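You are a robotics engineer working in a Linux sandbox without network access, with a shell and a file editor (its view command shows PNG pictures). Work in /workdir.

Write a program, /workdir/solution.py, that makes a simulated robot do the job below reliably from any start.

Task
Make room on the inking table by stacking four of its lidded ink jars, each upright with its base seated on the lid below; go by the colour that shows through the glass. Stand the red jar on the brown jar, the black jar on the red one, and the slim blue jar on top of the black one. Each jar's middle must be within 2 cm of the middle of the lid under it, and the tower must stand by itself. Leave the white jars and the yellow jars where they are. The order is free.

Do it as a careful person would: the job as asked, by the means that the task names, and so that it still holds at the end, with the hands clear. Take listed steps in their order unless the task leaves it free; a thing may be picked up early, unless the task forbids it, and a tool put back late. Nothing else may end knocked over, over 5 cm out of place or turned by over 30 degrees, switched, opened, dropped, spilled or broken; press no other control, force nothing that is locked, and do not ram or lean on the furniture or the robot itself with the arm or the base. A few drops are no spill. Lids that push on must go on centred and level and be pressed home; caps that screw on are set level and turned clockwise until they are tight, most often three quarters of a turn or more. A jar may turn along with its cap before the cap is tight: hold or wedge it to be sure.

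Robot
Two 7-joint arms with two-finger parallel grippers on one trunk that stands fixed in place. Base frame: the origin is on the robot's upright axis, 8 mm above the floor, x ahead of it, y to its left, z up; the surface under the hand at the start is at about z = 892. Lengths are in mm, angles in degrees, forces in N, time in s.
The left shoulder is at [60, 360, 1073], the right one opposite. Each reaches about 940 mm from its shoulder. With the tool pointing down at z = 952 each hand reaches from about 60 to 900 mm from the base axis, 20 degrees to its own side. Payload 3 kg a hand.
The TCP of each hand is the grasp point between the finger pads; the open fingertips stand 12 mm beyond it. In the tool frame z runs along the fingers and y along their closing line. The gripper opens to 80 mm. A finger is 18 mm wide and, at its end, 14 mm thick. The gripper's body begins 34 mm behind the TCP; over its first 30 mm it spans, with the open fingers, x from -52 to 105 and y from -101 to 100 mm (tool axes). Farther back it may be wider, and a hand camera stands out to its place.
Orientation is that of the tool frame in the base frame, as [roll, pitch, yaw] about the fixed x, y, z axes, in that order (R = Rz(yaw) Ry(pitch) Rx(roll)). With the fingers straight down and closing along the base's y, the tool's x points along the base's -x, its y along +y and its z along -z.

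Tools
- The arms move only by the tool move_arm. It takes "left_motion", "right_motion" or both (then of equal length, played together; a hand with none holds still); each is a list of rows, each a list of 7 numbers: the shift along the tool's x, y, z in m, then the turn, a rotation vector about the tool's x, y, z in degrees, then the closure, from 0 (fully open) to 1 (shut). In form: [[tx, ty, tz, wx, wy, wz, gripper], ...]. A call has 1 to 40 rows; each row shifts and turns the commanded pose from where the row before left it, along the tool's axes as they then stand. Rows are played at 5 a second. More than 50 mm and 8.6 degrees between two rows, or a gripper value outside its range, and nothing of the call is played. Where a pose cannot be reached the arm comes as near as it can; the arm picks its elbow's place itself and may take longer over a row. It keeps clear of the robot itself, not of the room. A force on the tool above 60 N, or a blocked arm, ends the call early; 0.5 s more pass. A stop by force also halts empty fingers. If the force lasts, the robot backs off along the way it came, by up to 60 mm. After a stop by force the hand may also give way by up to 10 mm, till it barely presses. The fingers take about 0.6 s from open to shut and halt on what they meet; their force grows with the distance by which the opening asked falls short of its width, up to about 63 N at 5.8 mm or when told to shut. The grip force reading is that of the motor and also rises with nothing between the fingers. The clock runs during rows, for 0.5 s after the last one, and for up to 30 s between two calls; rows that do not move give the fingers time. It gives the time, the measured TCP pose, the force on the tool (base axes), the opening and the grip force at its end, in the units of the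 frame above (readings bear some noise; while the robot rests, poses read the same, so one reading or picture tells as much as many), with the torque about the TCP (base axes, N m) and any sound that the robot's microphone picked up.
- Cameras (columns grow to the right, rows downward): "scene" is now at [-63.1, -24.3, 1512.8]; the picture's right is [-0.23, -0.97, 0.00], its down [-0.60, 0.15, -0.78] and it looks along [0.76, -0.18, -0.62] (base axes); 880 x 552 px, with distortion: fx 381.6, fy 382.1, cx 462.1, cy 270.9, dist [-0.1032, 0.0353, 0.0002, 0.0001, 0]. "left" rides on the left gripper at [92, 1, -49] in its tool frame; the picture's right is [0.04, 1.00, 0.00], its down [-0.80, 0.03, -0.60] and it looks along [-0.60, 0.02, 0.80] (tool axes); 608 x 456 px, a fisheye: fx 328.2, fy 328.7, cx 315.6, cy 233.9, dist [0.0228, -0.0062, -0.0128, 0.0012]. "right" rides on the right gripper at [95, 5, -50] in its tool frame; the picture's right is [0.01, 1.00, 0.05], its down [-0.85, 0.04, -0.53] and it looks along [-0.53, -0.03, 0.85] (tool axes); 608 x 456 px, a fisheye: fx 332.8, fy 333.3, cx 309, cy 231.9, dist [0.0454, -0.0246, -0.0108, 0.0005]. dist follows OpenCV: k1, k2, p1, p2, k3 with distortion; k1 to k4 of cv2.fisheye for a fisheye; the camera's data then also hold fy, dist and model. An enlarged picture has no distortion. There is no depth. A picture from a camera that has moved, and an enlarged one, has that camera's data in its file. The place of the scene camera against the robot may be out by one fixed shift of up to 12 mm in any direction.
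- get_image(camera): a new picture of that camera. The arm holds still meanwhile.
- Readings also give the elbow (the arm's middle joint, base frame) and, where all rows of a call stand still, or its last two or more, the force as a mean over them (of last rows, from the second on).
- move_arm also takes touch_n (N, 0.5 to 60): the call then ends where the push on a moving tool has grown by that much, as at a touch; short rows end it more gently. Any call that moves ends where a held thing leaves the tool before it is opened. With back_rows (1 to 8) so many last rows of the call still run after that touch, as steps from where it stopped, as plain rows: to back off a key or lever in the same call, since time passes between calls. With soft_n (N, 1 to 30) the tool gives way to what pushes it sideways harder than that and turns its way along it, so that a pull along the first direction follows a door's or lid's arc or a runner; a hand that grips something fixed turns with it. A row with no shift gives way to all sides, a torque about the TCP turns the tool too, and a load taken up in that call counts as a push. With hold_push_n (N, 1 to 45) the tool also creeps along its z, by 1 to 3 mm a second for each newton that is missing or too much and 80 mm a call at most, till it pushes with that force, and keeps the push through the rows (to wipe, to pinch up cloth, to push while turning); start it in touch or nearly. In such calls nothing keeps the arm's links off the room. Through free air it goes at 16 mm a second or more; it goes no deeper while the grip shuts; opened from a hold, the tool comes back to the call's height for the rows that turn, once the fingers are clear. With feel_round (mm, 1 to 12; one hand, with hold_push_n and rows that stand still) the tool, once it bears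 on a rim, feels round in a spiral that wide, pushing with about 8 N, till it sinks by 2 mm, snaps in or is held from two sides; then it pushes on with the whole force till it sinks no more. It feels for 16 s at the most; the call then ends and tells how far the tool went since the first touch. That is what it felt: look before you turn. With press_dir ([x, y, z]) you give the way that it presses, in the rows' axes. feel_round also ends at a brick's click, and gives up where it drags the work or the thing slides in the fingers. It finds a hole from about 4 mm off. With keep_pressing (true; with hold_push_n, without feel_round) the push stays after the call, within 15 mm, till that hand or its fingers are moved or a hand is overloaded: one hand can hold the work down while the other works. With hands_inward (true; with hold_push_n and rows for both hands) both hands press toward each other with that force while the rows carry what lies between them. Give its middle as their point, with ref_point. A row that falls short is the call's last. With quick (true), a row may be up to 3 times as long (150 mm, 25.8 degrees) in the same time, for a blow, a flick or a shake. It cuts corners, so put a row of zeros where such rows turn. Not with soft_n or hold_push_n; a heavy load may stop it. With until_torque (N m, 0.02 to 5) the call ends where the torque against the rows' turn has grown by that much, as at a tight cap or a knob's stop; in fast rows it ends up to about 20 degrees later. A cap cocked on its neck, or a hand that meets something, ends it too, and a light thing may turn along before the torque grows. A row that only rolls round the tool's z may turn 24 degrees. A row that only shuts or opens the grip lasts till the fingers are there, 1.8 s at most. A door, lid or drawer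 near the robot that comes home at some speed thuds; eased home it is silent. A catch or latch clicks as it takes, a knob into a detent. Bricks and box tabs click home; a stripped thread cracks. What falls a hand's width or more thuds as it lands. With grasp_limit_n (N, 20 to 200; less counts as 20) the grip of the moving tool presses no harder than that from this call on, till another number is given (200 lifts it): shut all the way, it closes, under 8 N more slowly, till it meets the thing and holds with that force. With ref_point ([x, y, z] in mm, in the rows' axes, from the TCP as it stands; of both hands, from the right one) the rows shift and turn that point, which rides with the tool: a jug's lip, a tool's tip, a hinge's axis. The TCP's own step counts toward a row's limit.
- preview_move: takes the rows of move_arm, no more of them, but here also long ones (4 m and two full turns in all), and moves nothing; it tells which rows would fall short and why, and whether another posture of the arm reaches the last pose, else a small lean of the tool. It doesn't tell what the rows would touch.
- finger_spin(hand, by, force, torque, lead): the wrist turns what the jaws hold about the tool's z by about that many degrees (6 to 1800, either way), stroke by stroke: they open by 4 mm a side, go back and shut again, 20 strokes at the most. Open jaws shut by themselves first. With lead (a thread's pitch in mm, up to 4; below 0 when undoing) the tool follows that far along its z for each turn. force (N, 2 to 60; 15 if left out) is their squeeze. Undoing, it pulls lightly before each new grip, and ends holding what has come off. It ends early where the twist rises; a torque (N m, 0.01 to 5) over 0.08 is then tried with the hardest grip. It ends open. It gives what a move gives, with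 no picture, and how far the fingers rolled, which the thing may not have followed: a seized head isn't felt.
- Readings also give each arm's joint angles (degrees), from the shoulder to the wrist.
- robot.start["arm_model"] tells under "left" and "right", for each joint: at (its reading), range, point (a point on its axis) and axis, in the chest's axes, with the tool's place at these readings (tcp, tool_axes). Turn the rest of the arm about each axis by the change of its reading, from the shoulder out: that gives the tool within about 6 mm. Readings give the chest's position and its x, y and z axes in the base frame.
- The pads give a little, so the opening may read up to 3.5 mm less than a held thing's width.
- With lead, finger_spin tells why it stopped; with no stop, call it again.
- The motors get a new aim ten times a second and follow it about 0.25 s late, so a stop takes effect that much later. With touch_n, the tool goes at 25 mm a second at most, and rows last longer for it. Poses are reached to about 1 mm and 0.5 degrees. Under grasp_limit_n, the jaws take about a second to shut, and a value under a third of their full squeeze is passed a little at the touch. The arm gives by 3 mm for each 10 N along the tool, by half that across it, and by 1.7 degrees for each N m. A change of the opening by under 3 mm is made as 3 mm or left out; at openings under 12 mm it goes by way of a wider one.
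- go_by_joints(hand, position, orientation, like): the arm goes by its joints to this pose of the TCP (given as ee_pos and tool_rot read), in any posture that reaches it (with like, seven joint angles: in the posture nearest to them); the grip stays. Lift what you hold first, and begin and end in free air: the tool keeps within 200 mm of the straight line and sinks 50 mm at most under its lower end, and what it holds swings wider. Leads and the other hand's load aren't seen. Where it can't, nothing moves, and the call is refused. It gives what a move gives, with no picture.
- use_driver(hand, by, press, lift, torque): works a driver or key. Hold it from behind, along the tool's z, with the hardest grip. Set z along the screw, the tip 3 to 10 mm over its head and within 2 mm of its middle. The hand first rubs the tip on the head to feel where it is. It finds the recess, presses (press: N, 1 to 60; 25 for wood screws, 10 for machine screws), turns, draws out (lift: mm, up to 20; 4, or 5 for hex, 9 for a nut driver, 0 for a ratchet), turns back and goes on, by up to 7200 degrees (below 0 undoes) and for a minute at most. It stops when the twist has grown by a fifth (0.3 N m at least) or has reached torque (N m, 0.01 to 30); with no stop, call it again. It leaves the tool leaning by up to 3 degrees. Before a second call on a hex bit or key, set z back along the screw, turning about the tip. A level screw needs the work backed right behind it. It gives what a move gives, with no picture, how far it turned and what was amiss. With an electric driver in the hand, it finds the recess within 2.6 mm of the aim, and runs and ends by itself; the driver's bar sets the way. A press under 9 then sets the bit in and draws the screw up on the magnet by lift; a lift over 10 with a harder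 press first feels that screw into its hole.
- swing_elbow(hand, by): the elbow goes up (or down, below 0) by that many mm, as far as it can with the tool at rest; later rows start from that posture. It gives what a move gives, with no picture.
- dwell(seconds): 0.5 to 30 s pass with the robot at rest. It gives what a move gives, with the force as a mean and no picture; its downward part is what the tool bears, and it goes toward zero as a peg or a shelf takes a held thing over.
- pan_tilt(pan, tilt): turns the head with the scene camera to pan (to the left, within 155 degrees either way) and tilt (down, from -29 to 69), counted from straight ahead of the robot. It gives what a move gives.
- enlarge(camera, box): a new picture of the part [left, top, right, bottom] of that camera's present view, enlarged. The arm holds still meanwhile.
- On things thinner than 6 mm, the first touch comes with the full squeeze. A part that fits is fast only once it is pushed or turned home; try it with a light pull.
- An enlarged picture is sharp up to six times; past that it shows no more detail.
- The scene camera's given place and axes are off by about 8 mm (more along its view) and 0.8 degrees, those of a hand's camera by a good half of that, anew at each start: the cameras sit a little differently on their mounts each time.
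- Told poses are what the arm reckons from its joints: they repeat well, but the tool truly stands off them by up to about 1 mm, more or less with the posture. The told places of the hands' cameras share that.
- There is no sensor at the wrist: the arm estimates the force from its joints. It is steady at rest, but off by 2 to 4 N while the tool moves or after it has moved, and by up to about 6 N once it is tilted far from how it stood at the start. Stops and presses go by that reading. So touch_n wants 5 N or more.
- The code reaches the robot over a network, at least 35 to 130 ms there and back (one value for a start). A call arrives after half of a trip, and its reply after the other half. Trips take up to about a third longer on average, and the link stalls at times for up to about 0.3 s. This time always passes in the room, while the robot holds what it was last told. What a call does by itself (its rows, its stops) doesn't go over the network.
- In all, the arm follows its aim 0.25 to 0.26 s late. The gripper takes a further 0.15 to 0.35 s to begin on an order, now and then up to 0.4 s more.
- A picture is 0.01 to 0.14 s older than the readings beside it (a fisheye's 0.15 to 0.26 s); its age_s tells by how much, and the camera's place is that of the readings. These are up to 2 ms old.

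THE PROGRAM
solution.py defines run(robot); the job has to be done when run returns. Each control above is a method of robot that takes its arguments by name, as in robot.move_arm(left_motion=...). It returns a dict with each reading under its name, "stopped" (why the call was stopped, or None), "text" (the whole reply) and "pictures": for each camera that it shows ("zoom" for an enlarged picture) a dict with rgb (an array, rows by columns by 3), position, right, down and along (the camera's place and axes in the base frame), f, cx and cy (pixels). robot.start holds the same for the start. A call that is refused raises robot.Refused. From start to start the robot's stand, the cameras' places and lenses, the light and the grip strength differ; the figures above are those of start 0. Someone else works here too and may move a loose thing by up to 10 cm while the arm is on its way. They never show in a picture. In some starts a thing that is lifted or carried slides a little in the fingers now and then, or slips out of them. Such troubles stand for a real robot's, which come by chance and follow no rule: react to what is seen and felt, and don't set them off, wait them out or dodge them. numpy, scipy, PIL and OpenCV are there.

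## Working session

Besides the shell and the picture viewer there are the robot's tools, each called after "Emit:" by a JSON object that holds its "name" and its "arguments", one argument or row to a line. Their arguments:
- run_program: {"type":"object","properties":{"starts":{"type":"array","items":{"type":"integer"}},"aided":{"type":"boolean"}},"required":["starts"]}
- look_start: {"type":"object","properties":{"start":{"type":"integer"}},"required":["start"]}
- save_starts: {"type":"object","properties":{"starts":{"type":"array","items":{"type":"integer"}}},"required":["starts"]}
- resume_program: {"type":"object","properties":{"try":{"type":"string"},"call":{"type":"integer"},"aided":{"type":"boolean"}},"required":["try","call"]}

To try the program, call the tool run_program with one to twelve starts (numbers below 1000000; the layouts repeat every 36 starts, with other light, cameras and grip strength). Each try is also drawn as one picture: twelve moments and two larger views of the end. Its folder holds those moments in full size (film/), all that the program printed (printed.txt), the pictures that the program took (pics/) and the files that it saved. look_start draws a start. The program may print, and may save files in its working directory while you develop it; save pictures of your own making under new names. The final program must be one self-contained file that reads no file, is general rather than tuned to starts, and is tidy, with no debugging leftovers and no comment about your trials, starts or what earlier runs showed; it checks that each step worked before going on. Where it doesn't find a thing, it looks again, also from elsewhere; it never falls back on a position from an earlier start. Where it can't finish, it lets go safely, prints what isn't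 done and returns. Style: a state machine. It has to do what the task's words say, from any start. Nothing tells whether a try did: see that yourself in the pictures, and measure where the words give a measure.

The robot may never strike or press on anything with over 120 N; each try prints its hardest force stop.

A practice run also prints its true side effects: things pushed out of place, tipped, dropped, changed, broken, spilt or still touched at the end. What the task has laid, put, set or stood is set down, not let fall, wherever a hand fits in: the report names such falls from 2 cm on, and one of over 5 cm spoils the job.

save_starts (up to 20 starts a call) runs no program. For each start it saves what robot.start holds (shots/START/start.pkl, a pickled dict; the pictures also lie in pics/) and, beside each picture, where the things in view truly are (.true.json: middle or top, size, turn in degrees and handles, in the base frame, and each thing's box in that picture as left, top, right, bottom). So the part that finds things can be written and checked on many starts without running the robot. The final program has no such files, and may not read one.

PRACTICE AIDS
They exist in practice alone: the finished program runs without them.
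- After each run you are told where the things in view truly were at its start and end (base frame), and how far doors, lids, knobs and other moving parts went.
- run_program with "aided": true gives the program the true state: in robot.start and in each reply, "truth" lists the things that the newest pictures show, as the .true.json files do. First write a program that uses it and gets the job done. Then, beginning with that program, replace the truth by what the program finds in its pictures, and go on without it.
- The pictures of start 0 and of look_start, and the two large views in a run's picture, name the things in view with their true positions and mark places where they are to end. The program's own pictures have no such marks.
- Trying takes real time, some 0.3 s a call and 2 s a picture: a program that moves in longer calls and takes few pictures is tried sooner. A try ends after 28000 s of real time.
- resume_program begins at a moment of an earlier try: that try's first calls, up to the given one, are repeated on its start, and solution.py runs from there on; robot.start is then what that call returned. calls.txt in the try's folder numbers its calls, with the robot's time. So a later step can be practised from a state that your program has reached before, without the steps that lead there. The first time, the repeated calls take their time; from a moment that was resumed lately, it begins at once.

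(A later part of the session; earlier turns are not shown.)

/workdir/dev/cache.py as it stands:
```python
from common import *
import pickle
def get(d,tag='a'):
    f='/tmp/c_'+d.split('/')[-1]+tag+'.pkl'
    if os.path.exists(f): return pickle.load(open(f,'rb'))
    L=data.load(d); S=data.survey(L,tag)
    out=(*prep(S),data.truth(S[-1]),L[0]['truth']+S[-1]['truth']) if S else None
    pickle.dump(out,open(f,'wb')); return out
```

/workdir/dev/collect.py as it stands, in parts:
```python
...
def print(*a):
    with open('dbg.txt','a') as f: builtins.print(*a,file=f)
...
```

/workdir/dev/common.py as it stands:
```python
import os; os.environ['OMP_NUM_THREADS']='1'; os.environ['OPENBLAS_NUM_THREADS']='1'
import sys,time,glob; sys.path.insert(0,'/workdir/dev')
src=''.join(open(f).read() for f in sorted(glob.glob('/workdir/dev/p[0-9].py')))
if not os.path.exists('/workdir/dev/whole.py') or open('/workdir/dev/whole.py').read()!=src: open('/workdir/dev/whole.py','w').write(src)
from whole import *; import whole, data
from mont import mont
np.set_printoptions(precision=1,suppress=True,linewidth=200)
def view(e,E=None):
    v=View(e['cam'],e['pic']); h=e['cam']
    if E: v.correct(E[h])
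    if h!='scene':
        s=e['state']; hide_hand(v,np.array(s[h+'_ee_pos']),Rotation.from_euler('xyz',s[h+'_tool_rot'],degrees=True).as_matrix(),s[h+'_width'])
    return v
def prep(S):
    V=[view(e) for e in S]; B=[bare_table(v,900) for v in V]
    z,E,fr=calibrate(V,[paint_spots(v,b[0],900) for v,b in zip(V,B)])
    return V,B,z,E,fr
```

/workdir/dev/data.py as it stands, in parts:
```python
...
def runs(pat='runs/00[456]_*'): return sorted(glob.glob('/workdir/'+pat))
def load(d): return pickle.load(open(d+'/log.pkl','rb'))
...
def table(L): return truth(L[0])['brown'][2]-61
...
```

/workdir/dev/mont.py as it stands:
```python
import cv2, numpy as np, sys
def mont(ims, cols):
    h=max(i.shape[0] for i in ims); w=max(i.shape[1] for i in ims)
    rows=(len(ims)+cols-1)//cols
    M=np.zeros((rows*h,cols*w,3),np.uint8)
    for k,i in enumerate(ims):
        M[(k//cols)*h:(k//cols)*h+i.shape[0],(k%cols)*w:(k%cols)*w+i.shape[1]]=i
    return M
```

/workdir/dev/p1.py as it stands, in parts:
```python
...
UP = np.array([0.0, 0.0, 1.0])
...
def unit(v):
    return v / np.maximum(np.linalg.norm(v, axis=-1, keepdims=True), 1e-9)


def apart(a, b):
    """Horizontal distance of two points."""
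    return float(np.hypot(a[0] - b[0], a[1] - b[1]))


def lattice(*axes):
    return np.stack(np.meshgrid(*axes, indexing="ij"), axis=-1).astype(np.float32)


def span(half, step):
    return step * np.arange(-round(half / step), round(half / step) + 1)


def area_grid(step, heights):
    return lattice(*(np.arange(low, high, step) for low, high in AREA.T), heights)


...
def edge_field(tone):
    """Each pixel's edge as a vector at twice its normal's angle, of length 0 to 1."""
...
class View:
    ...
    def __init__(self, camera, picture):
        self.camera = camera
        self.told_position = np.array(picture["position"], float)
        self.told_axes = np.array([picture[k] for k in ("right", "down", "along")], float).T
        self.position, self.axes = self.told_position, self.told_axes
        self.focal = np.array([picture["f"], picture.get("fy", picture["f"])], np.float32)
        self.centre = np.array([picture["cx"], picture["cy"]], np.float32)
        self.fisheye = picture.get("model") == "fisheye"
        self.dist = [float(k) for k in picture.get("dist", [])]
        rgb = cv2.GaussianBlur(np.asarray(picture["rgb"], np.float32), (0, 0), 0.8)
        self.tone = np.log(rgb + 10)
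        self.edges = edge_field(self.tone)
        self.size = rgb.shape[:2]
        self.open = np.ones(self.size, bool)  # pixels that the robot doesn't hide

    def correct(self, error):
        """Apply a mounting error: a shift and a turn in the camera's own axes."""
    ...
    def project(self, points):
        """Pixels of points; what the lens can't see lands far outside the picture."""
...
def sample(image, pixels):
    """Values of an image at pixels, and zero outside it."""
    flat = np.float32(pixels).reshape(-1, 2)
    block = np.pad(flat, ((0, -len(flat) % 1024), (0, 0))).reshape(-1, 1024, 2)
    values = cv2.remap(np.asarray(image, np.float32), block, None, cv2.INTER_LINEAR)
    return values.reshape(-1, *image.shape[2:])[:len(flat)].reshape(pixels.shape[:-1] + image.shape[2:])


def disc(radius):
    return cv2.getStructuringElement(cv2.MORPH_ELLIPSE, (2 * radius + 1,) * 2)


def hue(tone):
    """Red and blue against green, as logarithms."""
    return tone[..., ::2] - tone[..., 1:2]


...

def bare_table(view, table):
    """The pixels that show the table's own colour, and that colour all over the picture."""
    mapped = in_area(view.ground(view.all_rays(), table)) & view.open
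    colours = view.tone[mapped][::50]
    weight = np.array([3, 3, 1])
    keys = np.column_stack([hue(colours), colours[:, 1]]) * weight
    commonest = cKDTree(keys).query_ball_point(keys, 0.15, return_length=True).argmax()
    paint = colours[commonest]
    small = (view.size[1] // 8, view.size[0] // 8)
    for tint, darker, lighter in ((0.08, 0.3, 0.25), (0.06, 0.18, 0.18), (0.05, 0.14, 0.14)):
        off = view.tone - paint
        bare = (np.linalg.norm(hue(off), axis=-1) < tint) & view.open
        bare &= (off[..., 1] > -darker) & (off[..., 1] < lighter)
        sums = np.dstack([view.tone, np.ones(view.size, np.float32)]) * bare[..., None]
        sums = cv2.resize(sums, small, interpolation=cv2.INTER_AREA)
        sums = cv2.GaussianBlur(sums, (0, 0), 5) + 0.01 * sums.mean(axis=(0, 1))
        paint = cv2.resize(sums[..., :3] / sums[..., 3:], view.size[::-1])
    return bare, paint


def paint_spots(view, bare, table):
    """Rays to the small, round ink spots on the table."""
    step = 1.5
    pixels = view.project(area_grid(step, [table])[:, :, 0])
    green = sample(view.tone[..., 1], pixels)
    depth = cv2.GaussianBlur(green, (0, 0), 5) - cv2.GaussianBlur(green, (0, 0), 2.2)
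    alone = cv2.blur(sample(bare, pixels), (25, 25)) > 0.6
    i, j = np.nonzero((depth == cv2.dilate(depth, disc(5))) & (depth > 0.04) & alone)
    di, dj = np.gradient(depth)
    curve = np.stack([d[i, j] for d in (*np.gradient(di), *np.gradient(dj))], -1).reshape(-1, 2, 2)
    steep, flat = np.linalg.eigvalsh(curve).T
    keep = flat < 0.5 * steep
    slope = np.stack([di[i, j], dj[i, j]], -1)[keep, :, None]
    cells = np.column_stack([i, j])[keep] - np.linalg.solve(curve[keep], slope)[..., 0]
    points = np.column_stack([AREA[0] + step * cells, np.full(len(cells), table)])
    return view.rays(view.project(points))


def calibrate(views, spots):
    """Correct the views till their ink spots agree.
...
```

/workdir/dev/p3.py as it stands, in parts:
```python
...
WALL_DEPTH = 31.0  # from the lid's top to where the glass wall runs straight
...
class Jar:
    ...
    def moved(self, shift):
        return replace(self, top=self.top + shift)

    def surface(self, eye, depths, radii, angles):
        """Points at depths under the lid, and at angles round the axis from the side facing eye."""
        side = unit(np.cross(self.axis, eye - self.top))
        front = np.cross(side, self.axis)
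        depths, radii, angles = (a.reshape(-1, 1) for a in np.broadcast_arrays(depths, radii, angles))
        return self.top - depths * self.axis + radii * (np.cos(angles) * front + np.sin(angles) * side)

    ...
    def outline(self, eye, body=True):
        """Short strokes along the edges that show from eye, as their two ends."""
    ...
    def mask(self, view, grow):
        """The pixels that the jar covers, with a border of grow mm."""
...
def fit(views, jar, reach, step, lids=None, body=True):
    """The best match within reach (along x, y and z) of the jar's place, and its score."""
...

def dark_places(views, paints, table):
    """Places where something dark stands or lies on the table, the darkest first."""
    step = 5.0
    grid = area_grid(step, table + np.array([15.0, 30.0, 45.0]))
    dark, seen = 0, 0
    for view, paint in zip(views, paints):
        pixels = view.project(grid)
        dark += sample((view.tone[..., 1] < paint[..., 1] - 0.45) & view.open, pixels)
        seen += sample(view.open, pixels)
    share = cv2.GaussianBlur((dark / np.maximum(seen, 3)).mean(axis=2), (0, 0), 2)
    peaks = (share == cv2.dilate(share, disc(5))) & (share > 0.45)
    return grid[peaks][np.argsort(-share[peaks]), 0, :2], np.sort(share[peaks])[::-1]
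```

View /workdir/dev/m0.png

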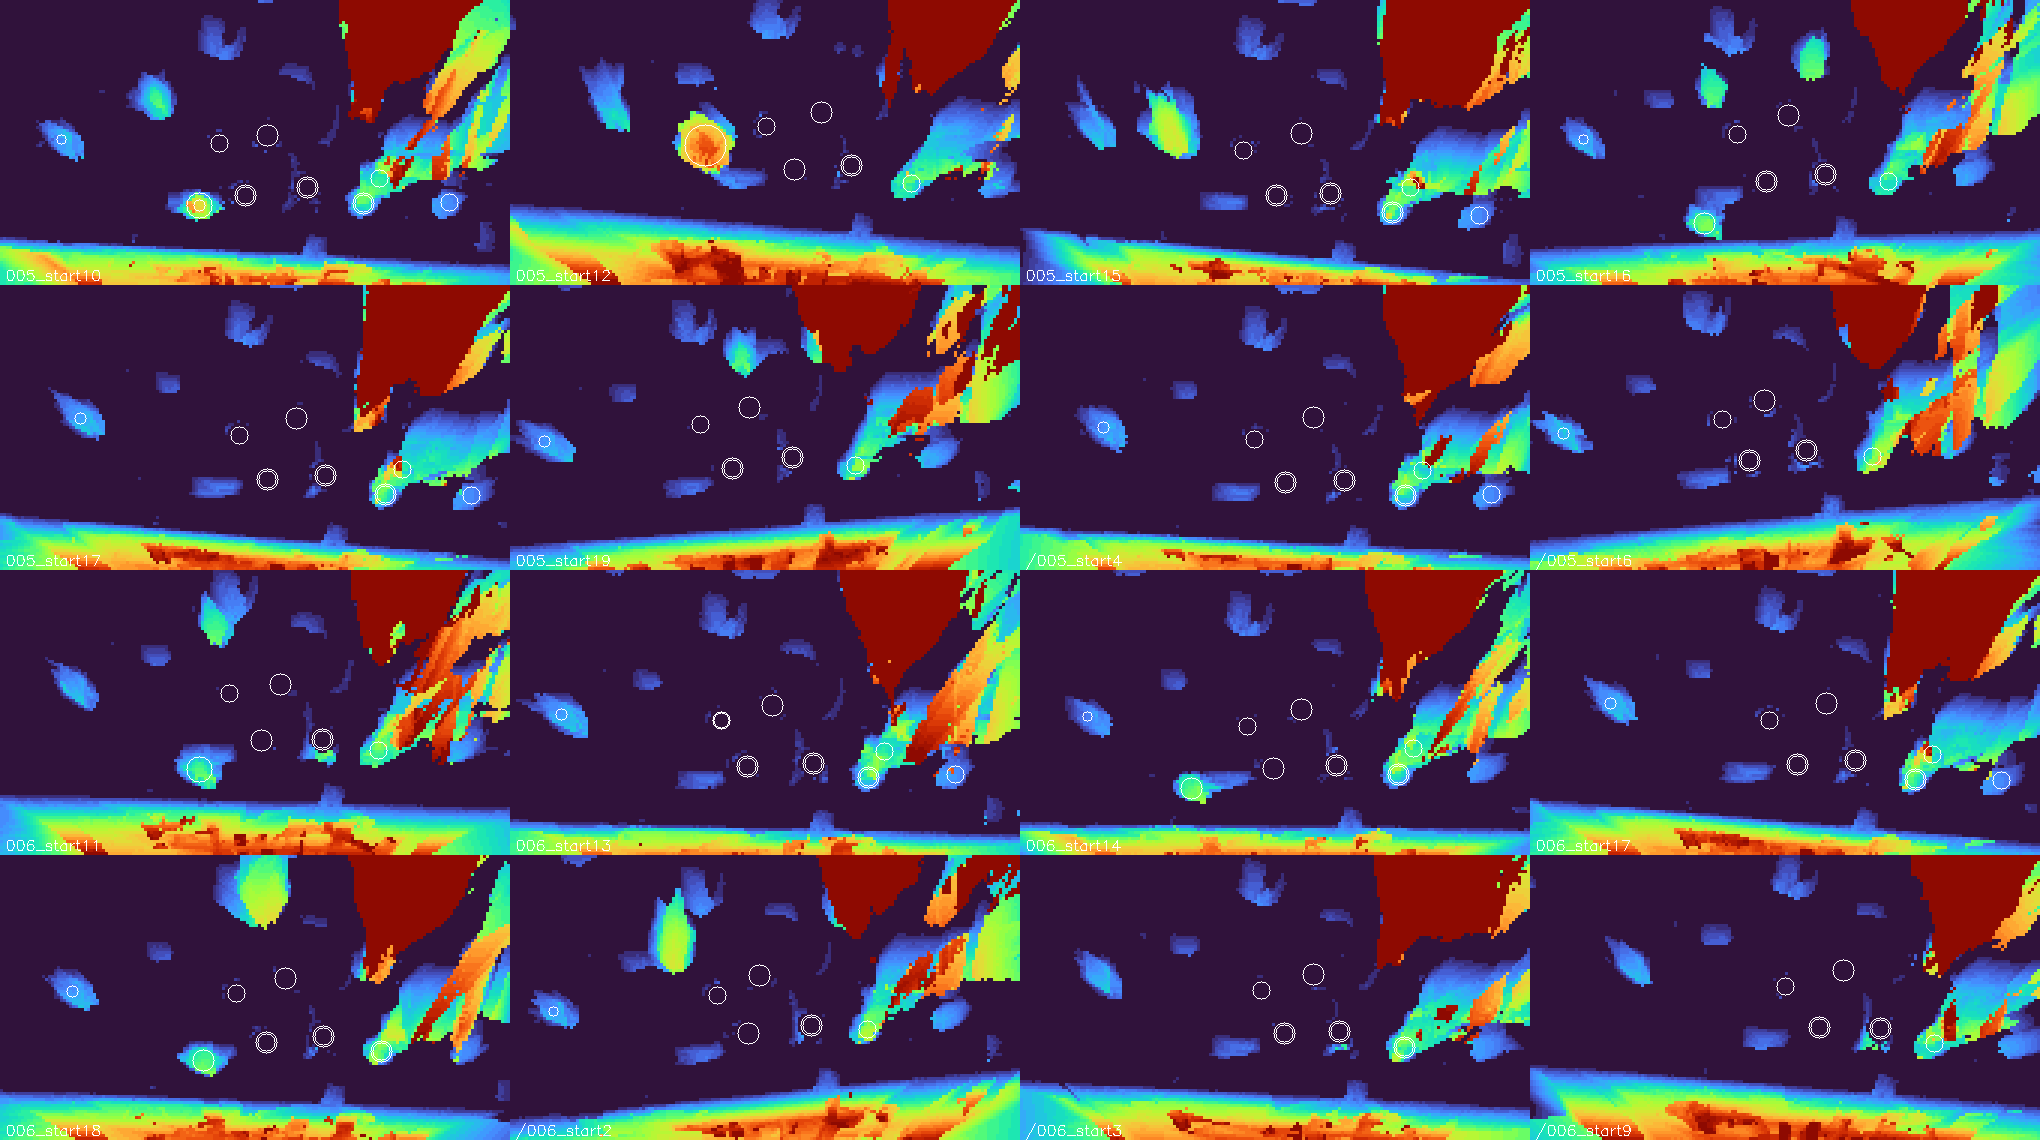

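```bash
cd /workdir/dev; python - <<'EOF'
s=open('p3.py').read()
s=s[:s.index('def dark_places')]
s+='''def dark_places(views, table):
    """Places where something dark stands or lies on the table."""
    grid = area_grid(5.0, table + np.array([15.0, 30.0, 45.0]))
    dark, seen = sum(sample(np.dstack([view.dark, view.open]), view.project(grid)) for view in views).T
    share = cv2.GaussianBlur((dark / np.maximum(seen, 3)).mean(axis=0).T, (0, 0), 2)
    return grid[(share == cv2.dilate(share, disc(5))) & (share > 0.65)][:, 0, :2]


def topmost_lid(views, place, table):
    """The lid that shows best over a place, as a jar that reaches down to the table, and its score."""
    seeds = [Jar(np.append(place, table + height), UP, 24.0, height) for height in range(68, 300, 51)]
    jar, _ = max((fit(views, seed, (15, 15, 24), 3, (22.5, 25.5), body=False) for seed in seeds),
                 key=lambda match: match[1])
    jar, score = fit(views, jar, (2.4, 2.4, 3.2), 0.8, jar.lid + span(3, 0.5), body=False)
    return replace(jar, height=jar.top[2] - table), score


def ink_hue(views, jar):
    """The hue that shows through the glass at the jar's shoulder, and the share of it that is dark."""
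    hues, dark = [np.zeros((1, 2))], [np.ones(1, bool)]
    for view in views:
        if apart(view.position, jar.top) > 0.35 * (view.position[2] - jar.top[2]):
            depths = WALL_DEPTH - np.array([[8], [6], [4]])
            pixels = view.project(jar.surface(view.position, depths, jar.radius - 4, span(0.9, 0.18)))
            pixels = pixels[sample(view.open, pixels) > 0.5]
            if len(pixels):
                hues.append(hue(sample(view.tone, pixels)))
                dark.append(sample(view.dark, pixels) > 0.5)
    hues, dark = np.vstack(hues), np.concatenate(dark)
    return np.median(hues[dark], axis=0), dark.mean()
'''
open('p3.py','w').write(s)
s=open('p1.py').read()
s=s.replace('''def bare_table(view, table):
    """The pixels that show the table's own colour, and that colour all over the picture."""''','''def mark_table(view, table):
    """Mark the pixels that show the table's own colour, and those that are much darker."""''')
s=s.replace('''    return bare, paint
''','''    view.bare = bare
    view.dark = (view.tone[..., 1] < paint[..., 1] - 0.45) & view.open
''')
s=s.replace('def paint_spots(view, bare, table):','def ink_spots(view, table):').replace('sample(bare, pixels)','sample(view.bare, pixels)')
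s=s.replace('''doesn't hide
''','''doesn't hide
        self.bare = self.dark = None  # set by mark_table
''')
open('p1.py','w').write(s)
s=open('common.py').read()
s=s[:s.index('def prep')]+'''def prep(S):
    V=[view(e) for e in S]; [mark_table(v,900) for v in V]
    z,E,fr=calibrate(V,[ink_spots(v,900) for v in V])
    return V,z,E,fr
'''
open('common.py','w').write(s)
EOF
rm /tmp/c_*.pkl
cat > t7.py <<'EOF'
from cache import *
np.set_printoptions(precision=2)
R={}
for d in data.runs():
  for tag in 'ab':
    g=get(d,tag)
    if not g or (tag=='b' and d[-7:] in('start14','start10')): continue
    V,z,E,fr,T,TT=g; dz=z-(T['brown'][2]-61)
    for n in T:
        j=Jar(T[n]+[0,0,dz],UP,21.5 if n=='blue' else 25,data.H[n])
        j2,s=fit(V,j,(21,21,0),1.5)
        h,f=ink_hue(V,j2); R.setdefault((tag,n),[]).append([*h,f,s,*(j2.top-j.top)[:2]])
for k,A in R.items():
    A=np.array(A); print(k,len(A),A.min(0),np.median(A,0),A.max(0))
D=np.array(R['a','brown'])-np.array(R['a','black']); print(np.sort(D[:,0]-D[:,1]))
EOF
time python t7.py
cat > t8.py <<'EOF'
from cache import *
np.set_printoptions(precision=2)
R={};ims=[]
under=dict(red='brown',black='red',blue='black')
for d in data.runs('runs/00[45]_*'):
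    V,z,E,fr,T0,TT=get(d); L=data.load(d); dz=z-(T0['brown'][2]-61)
    for e in L:
        if ' ' not in e['tag'] or e['cam']=='scene': continue
        st,n=e['tag'].split()
        if d.endswith('t10') and n=='blue': continue
        J=[t for t in e['truth'] if t['name']=='ink jar']
        v=view(e,E); tcp=np.array(e['state'][e['cam']+'_ee_pos'])
        def near(p):
            t=min(J,key=lambda t:np.linalg.norm(np.array([*t['centre'][:2],t['foot_top_z'][1]+3])-p)); return np.array([*t['centre'][:2],t['foot_top_z'][1]+3])
        mk=lambda p,n: Jar(p+[0,0,dz],UP,21.5 if n=='blue' else 25,data.H[n])
        j=mk(near(T0[n] if st in('hover','low') else tcp+[0,0,25]),n)
        js=[]
        def rec(k,j):
            j2,s=fit([v],j,(15,15,0),1.); js.append(j2)
            fs=max(fit([v],j.moved(np.array(o)),(15,15,0),1.)[1] for o in ([0,60,0],[0,-60,0],[-50,0,0]))
            R.setdefault((k,n),[]).append([s,fs,*(j2.top-j.top)[:2]])
        rec(st,j)
        if st in('over','near'):
            v.open&=~j.mask(v,2); rec(st+'_seat',mk(near(j.base-[0,0,45 if st=='over' else 15]),under[n]))
        if st in('low','over','left') and d.endswith('t17'):
            im=np.uint8(e['pic']['rgb'])[...,::-1].copy()
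            for jj in js:
                for p in v.project(jj.outline(v.position)[0]): cv2.circle(im,(int(p[0]),int(p[1])),2,(0,255,0),-1)
            ims.append(im)
for k in sorted(R):
    A=np.array(R[k]); print(k,len(A),A.min(0),np.median(A,0),A.max(0))
cv2.imwrite('m0.png',mont(ims,3))
EOF
time python t8.py
```

```text
('a', 'red') 20 [ 0.33 -0.03  0.88  0.53 -1.5  -3.  ] [0.4  0.06 0.99 0.62 0.   0.  ] [0.53 0.13 1.   0.65 0.   1.5 ]
('a', 'brown') 20 [ 0.07 -0.15  0.97  0.55 -1.5  -1.5 ] [ 0.14 -0.07  1.    0.62 -1.5   0.  ] [0.24 0.   1.   0.65 0.   0.  ]
('a', 'black') 20 [-0.03 -0.06  0.95  0.54 -3.   -3.  ] [ 0.03  0.01  1.    0.64 -1.5  -0.75] [0.12 0.08 1.   0.68 0.   0.  ]
('a', 'blue') 20 [-0.18  0.34  0.89  0.55 -1.5  -1.5 ] [-0.13  0.41  0.99  0.63  0.    0.  ] [-0.04  0.53  1.    0.66  1.5   1.5 ]
('b', 'red') 17 [ 0.31 -0.03  0.93  0.37 -3.   -1.5 ] [ 0.36  0.06  0.98  0.4  -1.5   0.  ] [0.46 0.13 1.   0.43 0.   1.5 ]
('b', 'brown') 17 [ 0.08 -0.14  0.88  0.39 -3.   -1.5 ] [ 0.14 -0.06  0.98  0.43 -1.5   0.  ] [0.19 0.01 1.   0.45 0.   1.5 ]
('b', 'black') 17 [-0.03 -0.04  0.93  0.33 -1.5  -1.5 ] [0.03 0.01 0.99 0.38 0.   0.  ] [0.12 0.08 1.   0.41 0.   3.  ]
('b', 'blue') 17 [-0.2   0.29  0.79  0.43 -1.5   0.  ] [-0.09  0.35  0.89  0.54  0.    0.  ] [-0.03  0.45  0.97  0.57  0.    3.  ]
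[0.16 0.16 0.16 0.16 0.17 0.17 0.18 0.18 0.18 0.18 0.19 0.2  0.2  0.2  0.21 0.22 0.22 0.23 0.24 0.24]
('grasped', 'black') 12 [ 0.5   0.11 -7.   -2.  ] [0.6  0.17 0.   0.5 ] [0.69 0.25 1.   3.  ]
('grasped', 'blue') 11 [ 0.45  0.11 -5.   -5.  ] [ 0.54  0.14 -1.    1.  ] [0.59 0.19 1.   3.  ]
('grasped', 'red') 12 [ 0.5   0.13 -3.   -2.  ] [ 0.56  0.19 -1.    0.  ] [0.62 0.23 1.   3.  ]
('hover', 'black') 12 [ 0.36  0.11 -2.   -2.  ] [0.54 0.11 0.   1.5 ] [0.65 0.14 4.   6.  ]
('hover', 'blue') 11 [ 0.4   0.08 -2.   -2.  ] [0.55 0.1  0.   1.  ] [0.63 0.13 4.   4.  ]
('hover', 'red') 12 [ 0.4  0.1 -3.  -2. ] [0.5  0.11 0.   0.5 ] [0.56 0.13 1.   4.  ]
('left', 'black') 12 [ 0.44  0.13 -2.   -2.  ] [0.57 0.16 0.   0.5 ] [0.7  0.19 1.   2.  ]
('left', 'blue') 11 [ 0.37  0.15 -1.   -2.  ] [0.54 0.17 0.   0.  ] [0.63 0.2  3.   2.  ]
('left', 'red') 12 [ 0.44  0.11 -2.   -2.  ] [ 0.51  0.13 -0.5   0.5 ] [0.56 0.18 2.   2.  ]
('lifted', 'black') 12 [ 0.48  0.11 -3.   -2.  ] [0.6  0.15 0.   1.  ] [0.63 0.28 1.   5.  ]
('lifted', 'blue') 11 [ 0.52  0.1  -2.   -2.  ] [0.56 0.17 0.   2.  ] [0.64 0.26 1.   4.  ]
('lifted', 'red') 12 [ 0.46  0.12 -2.   -1.  ] [ 0.53  0.21 -0.5   2.  ] [0.56 0.3  1.   5.  ]
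('low', 'black') 12 [ 0.4  0.1 -2.  -2. ] [0.51 0.12 0.   1.5 ] [0.69 0.14 5.   3.  ]
('low', 'blue') 11 [ 0.32  0.1   0.   -2.  ] [0.5  0.12 1.   1.  ] [0.6  0.13 9.   3.  ]
('low', 'red') 12 [ 0.41  0.1  -2.   -2.  ] [ 0.5   0.11 -1.    1.  ] [0.56 0.15 1.   3.  ]
('near', 'black') 12 [ 0.38  0.17 -4.   -2.  ] [0.57 0.21 0.   0.5 ] [0.62 0.28 1.   3.  ]
('near', 'blue') 11 [ 0.45  0.15 -5.   -1.  ] [ 0.54  0.2  -1.    0.  ] [0.61 0.25 2.   4.  ]
('near', 'red') 12 [ 0.44  0.17 -5.   -2.  ] [ 0.57  0.21 -1.5   0.  ] [0.64 0.36 0.   5.  ]
('near_seat', 'black') 12 [ 0.45  0.13 -3.   -3.  ] [ 0.46  0.15 -1.    1.  ] [ 0.51  0.21 11.    5.  ]
('near_seat', 'blue') 11 [ 0.45  0.13 -3.   -1.  ] [ 0.5   0.17 -1.    1.  ] [0.56 0.21 3.   2.  ]
('near_seat', 'red') 12 [ 0.42  0.11 -4.   -1.  ] [ 0.44  0.13 -0.5   1.  ] [ 0.49  0.14 13.    2.  ]
('over', 'black') 12 [ 0.47  0.18 -3.   -2.  ] [0.56 0.2  0.   1.  ] [0.69 0.28 1.   5.  ]
('over', 'blue') 11 [ 0.5   0.16 -2.   -2.  ] [0.56 0.19 0.   1.  ] [0.62 0.29 2.   2.  ]
('over', 'red') 12 [ 0.47  0.17 -2.   -1.  ] [ 0.53  0.3  -1.    0.5 ] [0.61 0.4  1.   3.  ]
('over_seat', 'black') 12 [ 0.47  0.13 -3.   -2.  ] [ 0.53  0.14 -1.    1.  ] [0.58 0.17 2.   2.  ]
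('over_seat', 'blue') 11 [ 0.48  0.14 -2.   -2.  ] [0.56 0.16 0.   1.  ] [0.61 0.25 2.   2.  ]
('over_seat', 'red') 12 [ 0.45  0.12 -3.   -1.  ] [ 0.51  0.13 -1.    0.5 ] [0.57 0.14 0.   2.  ]
('set', 'black') 12 [ 0.49  0.19 -6.   -2.  ] [ 0.57  0.23 -1.5   0.5 ] [0.68 0.31 0.   3.  ]
('set', 'blue') 11 [ 0.51  0.14 -6.   -2.  ] [ 0.57  0.2  -4.    0.  ] [ 0.64  0.27 -2.    5.  ]
('set', 'red') 12 [ 0.44  0.13 -4.   -1.  ] [ 0.56  0.2  -0.5   0.  ] [0.62 0.31 1.   3.  ]
real	1m6.477s
user	1m4.116s
sys	0m3.024s

real	0m17.341s
user	0m16.899s
sys	0m0.395s
```

View /workdir/dev/m0.png

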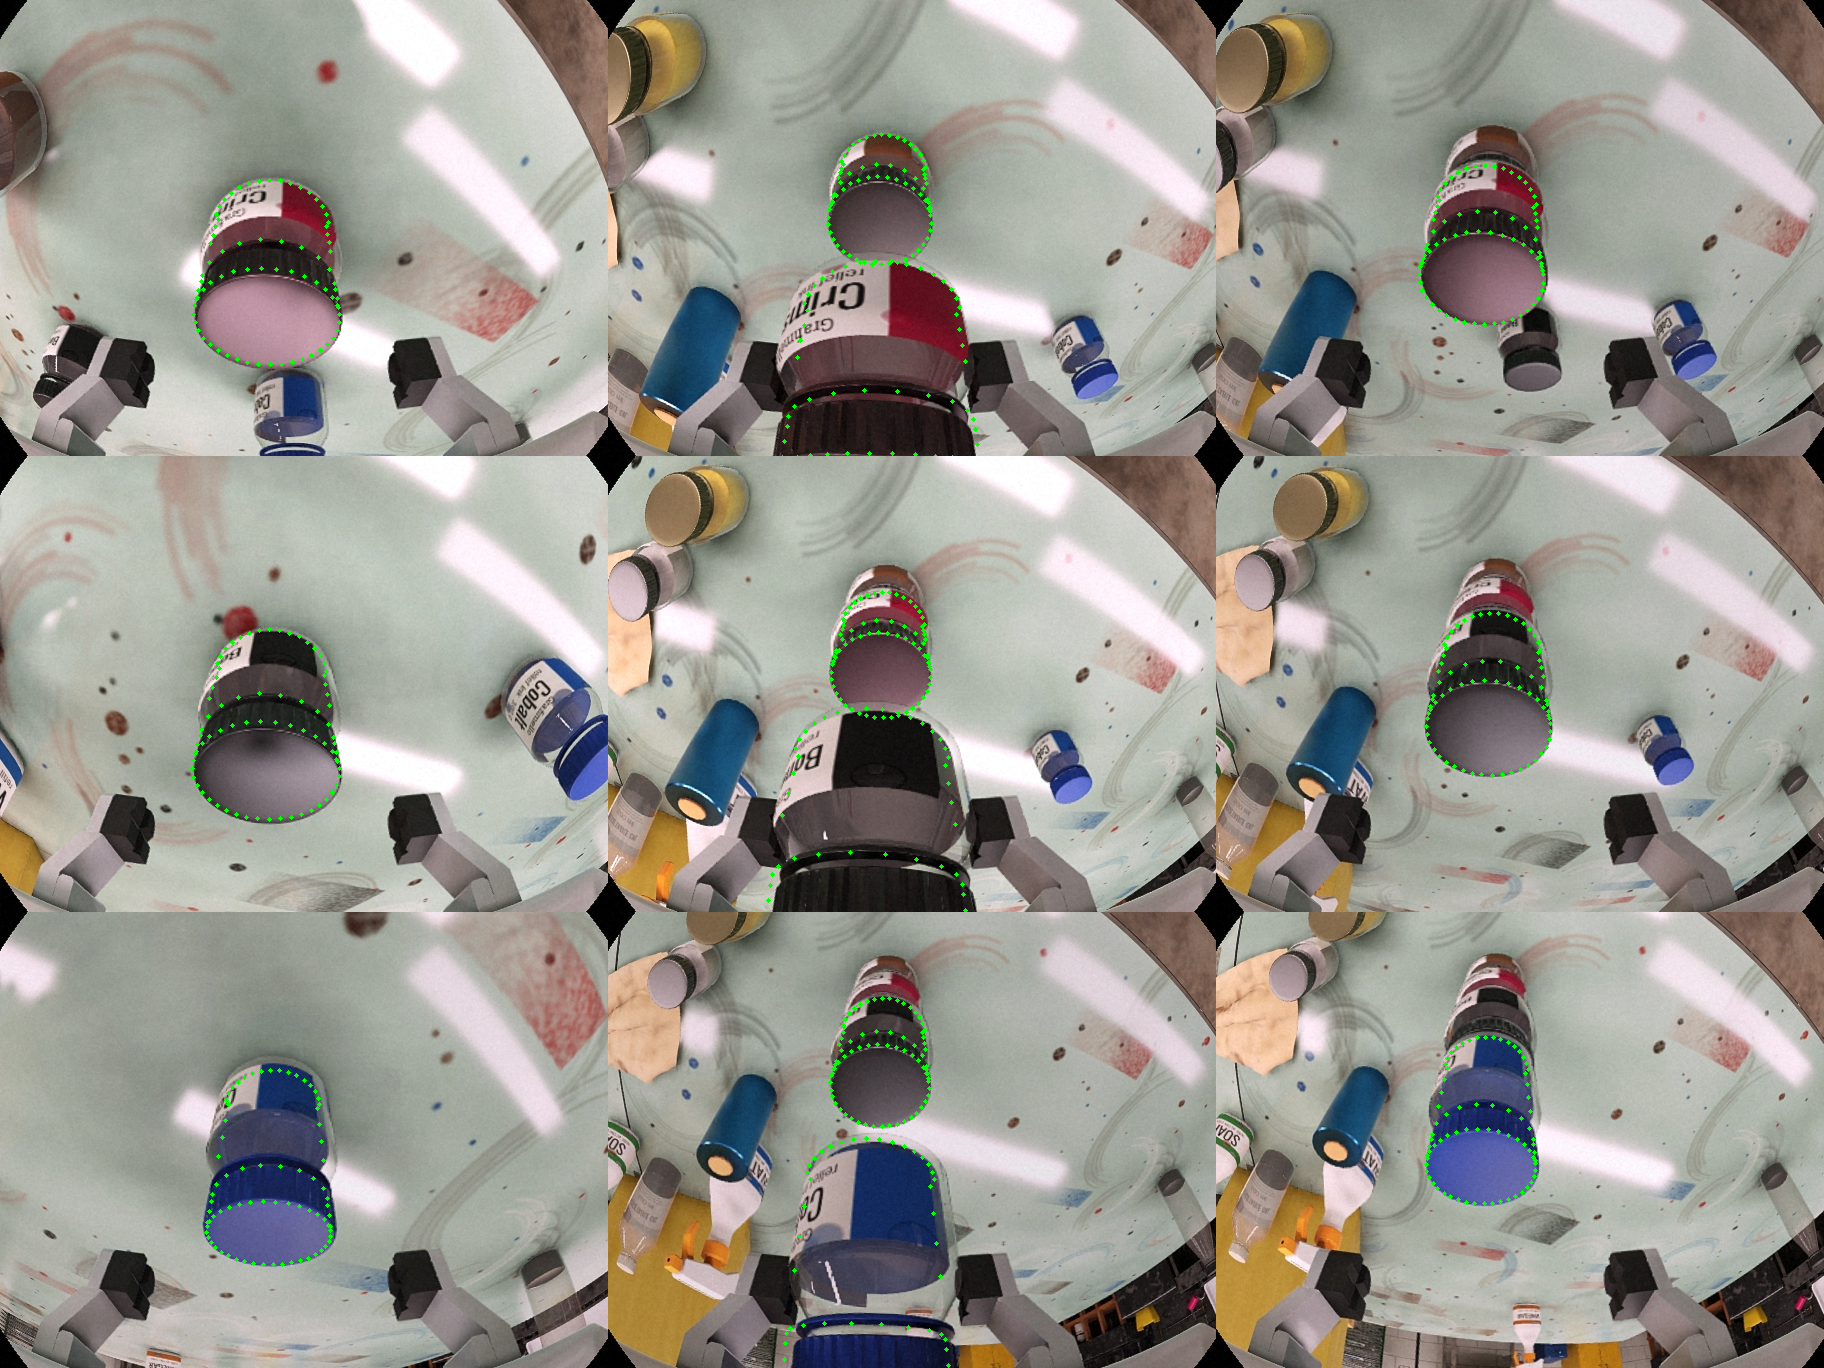

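```bash
cd /workdir/dev; cat > t9.py <<'EOF'
from cache import *
np.set_printoptions(precision=2)
R={}
under=dict(red='brown',black='red',blue='black')
for d in data.runs('runs/00[45]_*'):
    V,z,E,fr,T0,TT=get(d); L=data.load(d); dz=z-(T0['brown'][2]-61)
    J0={n:topmost_lid(V,T0[n][:2],z)[0] for n in T0}
    ref={}
    for e in L:
        if ' ' not in e['tag'] or e['cam']=='scene': continue
        st,n=e['tag'].split()
        if d.endswith('t10') and n=='blue': continue
        J=[t for t in e['truth'] if t['name']=='ink jar']
        v=view(e,E); tcp=np.array(e['state'][e['cam']+'_ee_pos'])
        def near(p):
            t=min(J,key=lambda t:np.linalg.norm(np.array([*t['centre'][:2],t['foot_top_z'][1]+3])-p)); return np.array([*t['centre'][:2],t['foot_top_z'][1]+3])
        def mk(p,n): return J0[n].moved(p-T0[n]),p
        j,p=mk(near(T0[n] if st in('hover','low') else tcp+[0,0,25]),n)
        for blur in (0,1.5):
            if blur: v.edges=edge_field(2*cv2.GaussianBlur(v.tone,(0,0),blur))
            if st in('hover','low','left'):
                for body in (0,1):
                    j2,s=fit([v],j,(15,15,0),1.,j.lid+span(1.5,.5),body); R.setdefault((st,blur,body),[]).append([s,*(j2.top-p)])
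            if st in('grasped','over','set'):
                j2,s=fit([v],j,(12,12,15),1.); er=j2.top-p
                if st=='grasped': ref[blur]=er; R.setdefault((st,blur,1),[]).append([s,*er])
                else: R.setdefault((st,blur,1),[]).append([s,*(er-ref[blur])])
            if st=='over':
                o=v.open.copy(); v.open&=~j.mask(v,2); k,q=mk(near(j.base-[0,0,45]),under[n])
                for body in (0,1):
                    j2,s=fit([v],k,(15,15,0),1.,k.lid+span(1.5,.5),body); R.setdefault(('seat',blur,body),[]).append([s,*(j2.top-q)])
                v.open=o
for k in sorted(R):
    A=np.array(R[k]); print(k,len(A),A.min(0),np.median(A,0),A.max(0),A.std(0)[1:])
EOF
time python t9.py
```

```text
('grasped', 0, 1) 35 [ 0.46 -7.4  -2.8  -4.92] [ 0.59 -1.8   0.    2.38] [0.66 3.2  4.8  5.51] [2.41 1.72 2.7 ]
('grasped', 1.5, 1) 35 [ 0.56 -7.4  -3.6  -4.92] [ 0.68 -2.    0.    2.38] [0.81 3.2  4.2  7.61] [2.55 2.03 2.84]
('hover', 0, 0) 35 [ 0.54 -1.2  -1.8  -1.97] [0.64 1.   1.2  0.55] [0.73 5.   5.   3.51] [1.37 1.69 1.68]
('hover', 0, 1) 35 [ 0.47 -1.2  -1.8  -1.97] [0.55 0.8  1.4  0.55] [0.65 4.   5.   3.51] [1.26 1.59 1.68]
('hover', 1.5, 0) 35 [ 0.63 -1.2  -1.8  -1.97] [0.72 0.8  1.4  0.55] [0.81 5.   5.   3.51] [1.43 1.7  1.68]
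('hover', 1.5, 1) 35 [ 0.57 -2.2  -2.2  -1.97] [0.65 0.8  1.2  0.55] [0.76 4.   5.   3.51] [1.27 1.69 1.68]
('left', 0, 0) 35 [ 0.59 -1.   -2.6  -1.97] [0.65 1.   0.8  0.55] [0.74 3.6  2.2  3.51] [0.99 1.12 1.68]
('left', 0, 1) 35 [ 0.48 -2.   -2.6  -1.97] [0.56 0.8  0.8  0.55] [0.63 3.   2.2  3.51] [1.12 1.15 1.68]
('left', 1.5, 0) 35 [ 0.66 -1.   -2.6  -1.97] [0.73 1.   1.   0.55] [0.8  3.8  2.2  3.51] [1.04 1.09 1.68]
('left', 1.5, 1) 35 [ 0.6  -1.   -2.6  -1.97] [0.66 0.8  1.   0.55] [0.72 2.8  2.2  3.51] [0.91 1.14 1.68]
('low', 0, 0) 35 [ 0.57  0.   -1.8  -1.97] [0.67 2.   2.   0.55] [0.73 8.   4.   3.51] [1.91 1.56 1.68]
('low', 0, 1) 35 [ 0.47 -0.8  -2.   -1.97] [0.54 1.2  1.2  0.55] [0.64 8.   4.   3.51] [2.16 1.48 1.68]
('low', 1.5, 0) 35 [ 0.64 -0.2  -2.   -1.97] [0.74 1.8  1.8  0.55] [0.81 7.   4.   3.51] [1.93 1.56 1.68]
('low', 1.5, 1) 35 [ 0.54 -0.8  -1.8  -1.97] [0.64 1.2  1.2  0.55] [0.74 5.6  3.2  3.51] [1.56 1.37 1.68]
('over', 0, 1) 35 [ 0.46 -4.   -3.   -8.  ] [ 0.6  1.   0.  -1. ] [ 0.7 10.   4.   6. ] [2.97 1.52 2.73]
('over', 1.5, 1) 35 [ 0.53 -6.   -6.   -8.  ] [ 0.68  1.    1.   -1.  ] [0.82 8.   5.   7.  ] [3.3  2.06 3.59]
('seat', 0, 0) 35 [ 0.58 -1.2  -1.8  -1.97] [0.63 1.   1.2  0.45] [0.73 3.   3.   3.51] [0.97 1.23 1.67]
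('seat', 0, 1) 35 [ 0.5  -2.   -1.8  -1.97] [0.56 1.   1.   0.45] [0.63 2.8  3.   3.51] [1.2  1.28 1.67]
('seat', 1.5, 0) 35 [ 0.66 -1.2  -1.8  -1.97] [0.72 1.   1.2  0.45] [0.81 3.   3.   3.51] [1.03 1.3  1.67]
('seat', 1.5, 1) 35 [ 0.6  -1.6  -2.8  -1.97] [0.66 0.6  1.   0.45] [0.72 2.8  2.   3.51] [1.07 1.14 1.67]
('set', 0, 1) 35 [ 0.47 -9.   -4.   -6.  ] [0.58 0.   0.   0.  ] [0.71 5.   6.   7.  ] [3.49 2.09 2.56]
('set', 1.5, 1) 35 [  0.55  -8.    -6.   -15.  ] [0.69 0.   1.   0.  ] [0.8 5.  5.  6. ] [3.27 2.15 3.76]
real	1m5.610s
user	1m6.253s
sys	0m1.355s
```

```bash
cd /workdir/dev; cat > t10.py <<'EOF'
from cache import *
np.set_printoptions(precision=1)
def pattern(view,jar,shifts):
    depths=np.arange(6,jar.height,1.)[:,None]
    radii=np.interp(depths,[LID_DEPTH+4,WALL_DEPTH],[jar.lid,jar.radius])
    pts=jar.surface(view.position,depths,radii,span(.8,.05))
    return unit(sample(view.edges,view.project(pts+shifts[:,None])).reshape(len(shifts),-1))
for d in data.runs('runs/00[45]_*'):
    V,z,E,fr,T0,TT=get(d); L=data.load(d)
    for e in L:
        if ' ' not in e['tag'] or e['cam']=='scene': continue
        st,n=e['tag'].split()
        if d.endswith('t10') and n=='blue' or st not in('grasped','over'): continue
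        J=[t for t in e['truth'] if t['name']=='ink jar']
        v=view(e,E); tcp=np.array(e['state'][e['cam']+'_ee_pos']); A=Rotation.from_euler('xyz',e['state'][e['cam']+'_tool_rot'],degrees=True).as_matrix()
        t=min(J,key=lambda t:np.linalg.norm(np.array(t['centre'])-tcp)); p=np.array([*t['centre'][:2],t['foot_top_z'][1]+3])
        if st=='grasped':
            rel=A.T@(p-tcp); ref=pattern(v,Jar(p,UP,22 if n=='blue' else 25.5,data.H[n]),np.zeros((1,3)))[0]
        else:
            j=Jar(tcp+A@rel,UP,22 if n=='blue' else 25.5,data.H[n]); sh=lattice(span(15,1),[0],span(15,1)).reshape(-1,3)@A.T
            t0=time.time(); s=pattern(v,j,sh)@ref; print(d[-9:],n,round(s.max(),2),sh[s.argmax()],p-j.top,round(time.time()-t0,2))
EOF
time python t10.py
```

```text
04_start1 red 0.6 [0. 0. 0.] [ 0.6 -0.6  0.2] 0.15
04_start1 black 0.67 [0. 0. 0.] [-0.4 -1.  -1. ] 0.09
04_start1 blue 0.63 [0. 0. 0.] [-0.2  1.5  0. ] 0.12
04_start5 red 0.78 [-1.  -0.2  1. ] [-0.6  0.3  0.1] 0.09
04_start5 black 0.67 [1.  0.2 0.2] [ 0.8  0.5 -0.1] 0.09
04_start5 blue 0.66 [ 1.1  0.2 -0.8] [ 0.9  0.4 -0.3] 0.12
04_start7 red 0.57 [-1.  -0.2  1. ] [ 0.1 -1.2 -0.3] 0.09
04_start7 black 0.61 [0. 0. 0.] [0.5 0.9 0.4] 0.09
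04_start7 blue 0.71 [1.  0.2 0. ] [ 0.4 -0.2  0.6] 0.1
04_start8 red 0.59 [0.9 0.4 0. ] [-0.4  0.5  0.6] 0.08
04_start8 black 0.66 [0.9 0.3 0.3] [-0.1  0.4  0.4] 0.1
04_start8 blue 0.6 [0. 0. 0.] [ 0.6 -0.1 -0.9] 0.1
5_start10 red 0.6 [0. 0. 0.] [-0.8 -0.4  0.1] 0.09
5_start10 black 0.63 [-1.  -0.4  0.9] [-1.  -0.9  0.7] 0.08
5_start12 red 0.72 [-1.  -0.2  1. ] [ 0.1 -0.  -0.4] 0.09
5_start12 black 0.72 [0. 0. 0.] [-0.2 -0.8 -0.7] 0.09
5_start12 blue 0.76 [0. 0. 0.] [-0.6 -0.2  0.2] 0.11
5_start15 red 0.72 [-0.9 -0.4  1. ] [-0.2 -0.5  0.4] 0.08
5_start15 black 0.7 [0.9 0.3 0.1] [-0.2  0.4  0.1] 0.09
5_start15 blue 0.69 [0. 0. 0.] [-0.9  0.6 -0.2] 0.1
5_start16 red 0.72 [0. 0. 0.] [ 0.8  0.8 -0.1] 0.09
5_start16 black 0.5 [ 1.6  0.7 -1.4] [ 0.5  0.6 -0.2] 0.08
5_start16 blue 0.55 [ 0.3 -0.2 -0.9] [-0.6 -0.4 -0.9] 0.1
5_start17 red 0.62 [ 0.  0. -3.] [ 0.1  0.2 -3.6] 0.09
5_start17 black 0.4 [-1.  -0.3  0. ] [ 0.1  0.4 -0.9] 0.09
5_start17 blue 0.7 [0. 0. 0.] [-0.3  0.4  0.2] 0.1
5_start19 red 0.75 [0. 0. 0.] [ 0.1 -0.3 -0.1] 0.08
5_start19 black 0.63 [0. 0. 0.] [ 0.2 -0.2  0.6] 0.09
5_start19 blue 0.59 [0. 0. 0.] [ 0.7  0.1 -0.4] 0.1
05_start4 red 0.74 [0. 0. 0.] [0.3 0.1 0.1] 0.09
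05_start4 black 0.74 [0. 0. 0.] [-0.1  0.5 -0.6] 0.09
05_start4 blue 0.76 [0. 0. 0.] [-0.6 -0.2 -0.4] 0.1
05_start6 red 0.48 [0.9 0.4 0. ] [ 0.9 -0.5  1. ] 0.09
05_start6 black 0.5 [ 1.9 -1.2 -0.2] [-0.7 -1.   0.5] 0.09
05_start6 blue 0.52 [0. 0. 0.] [-0.6 -0.1  0.3] 0.1
real	0m6.806s
user	0m6.331s
sys	0m0.656s
```

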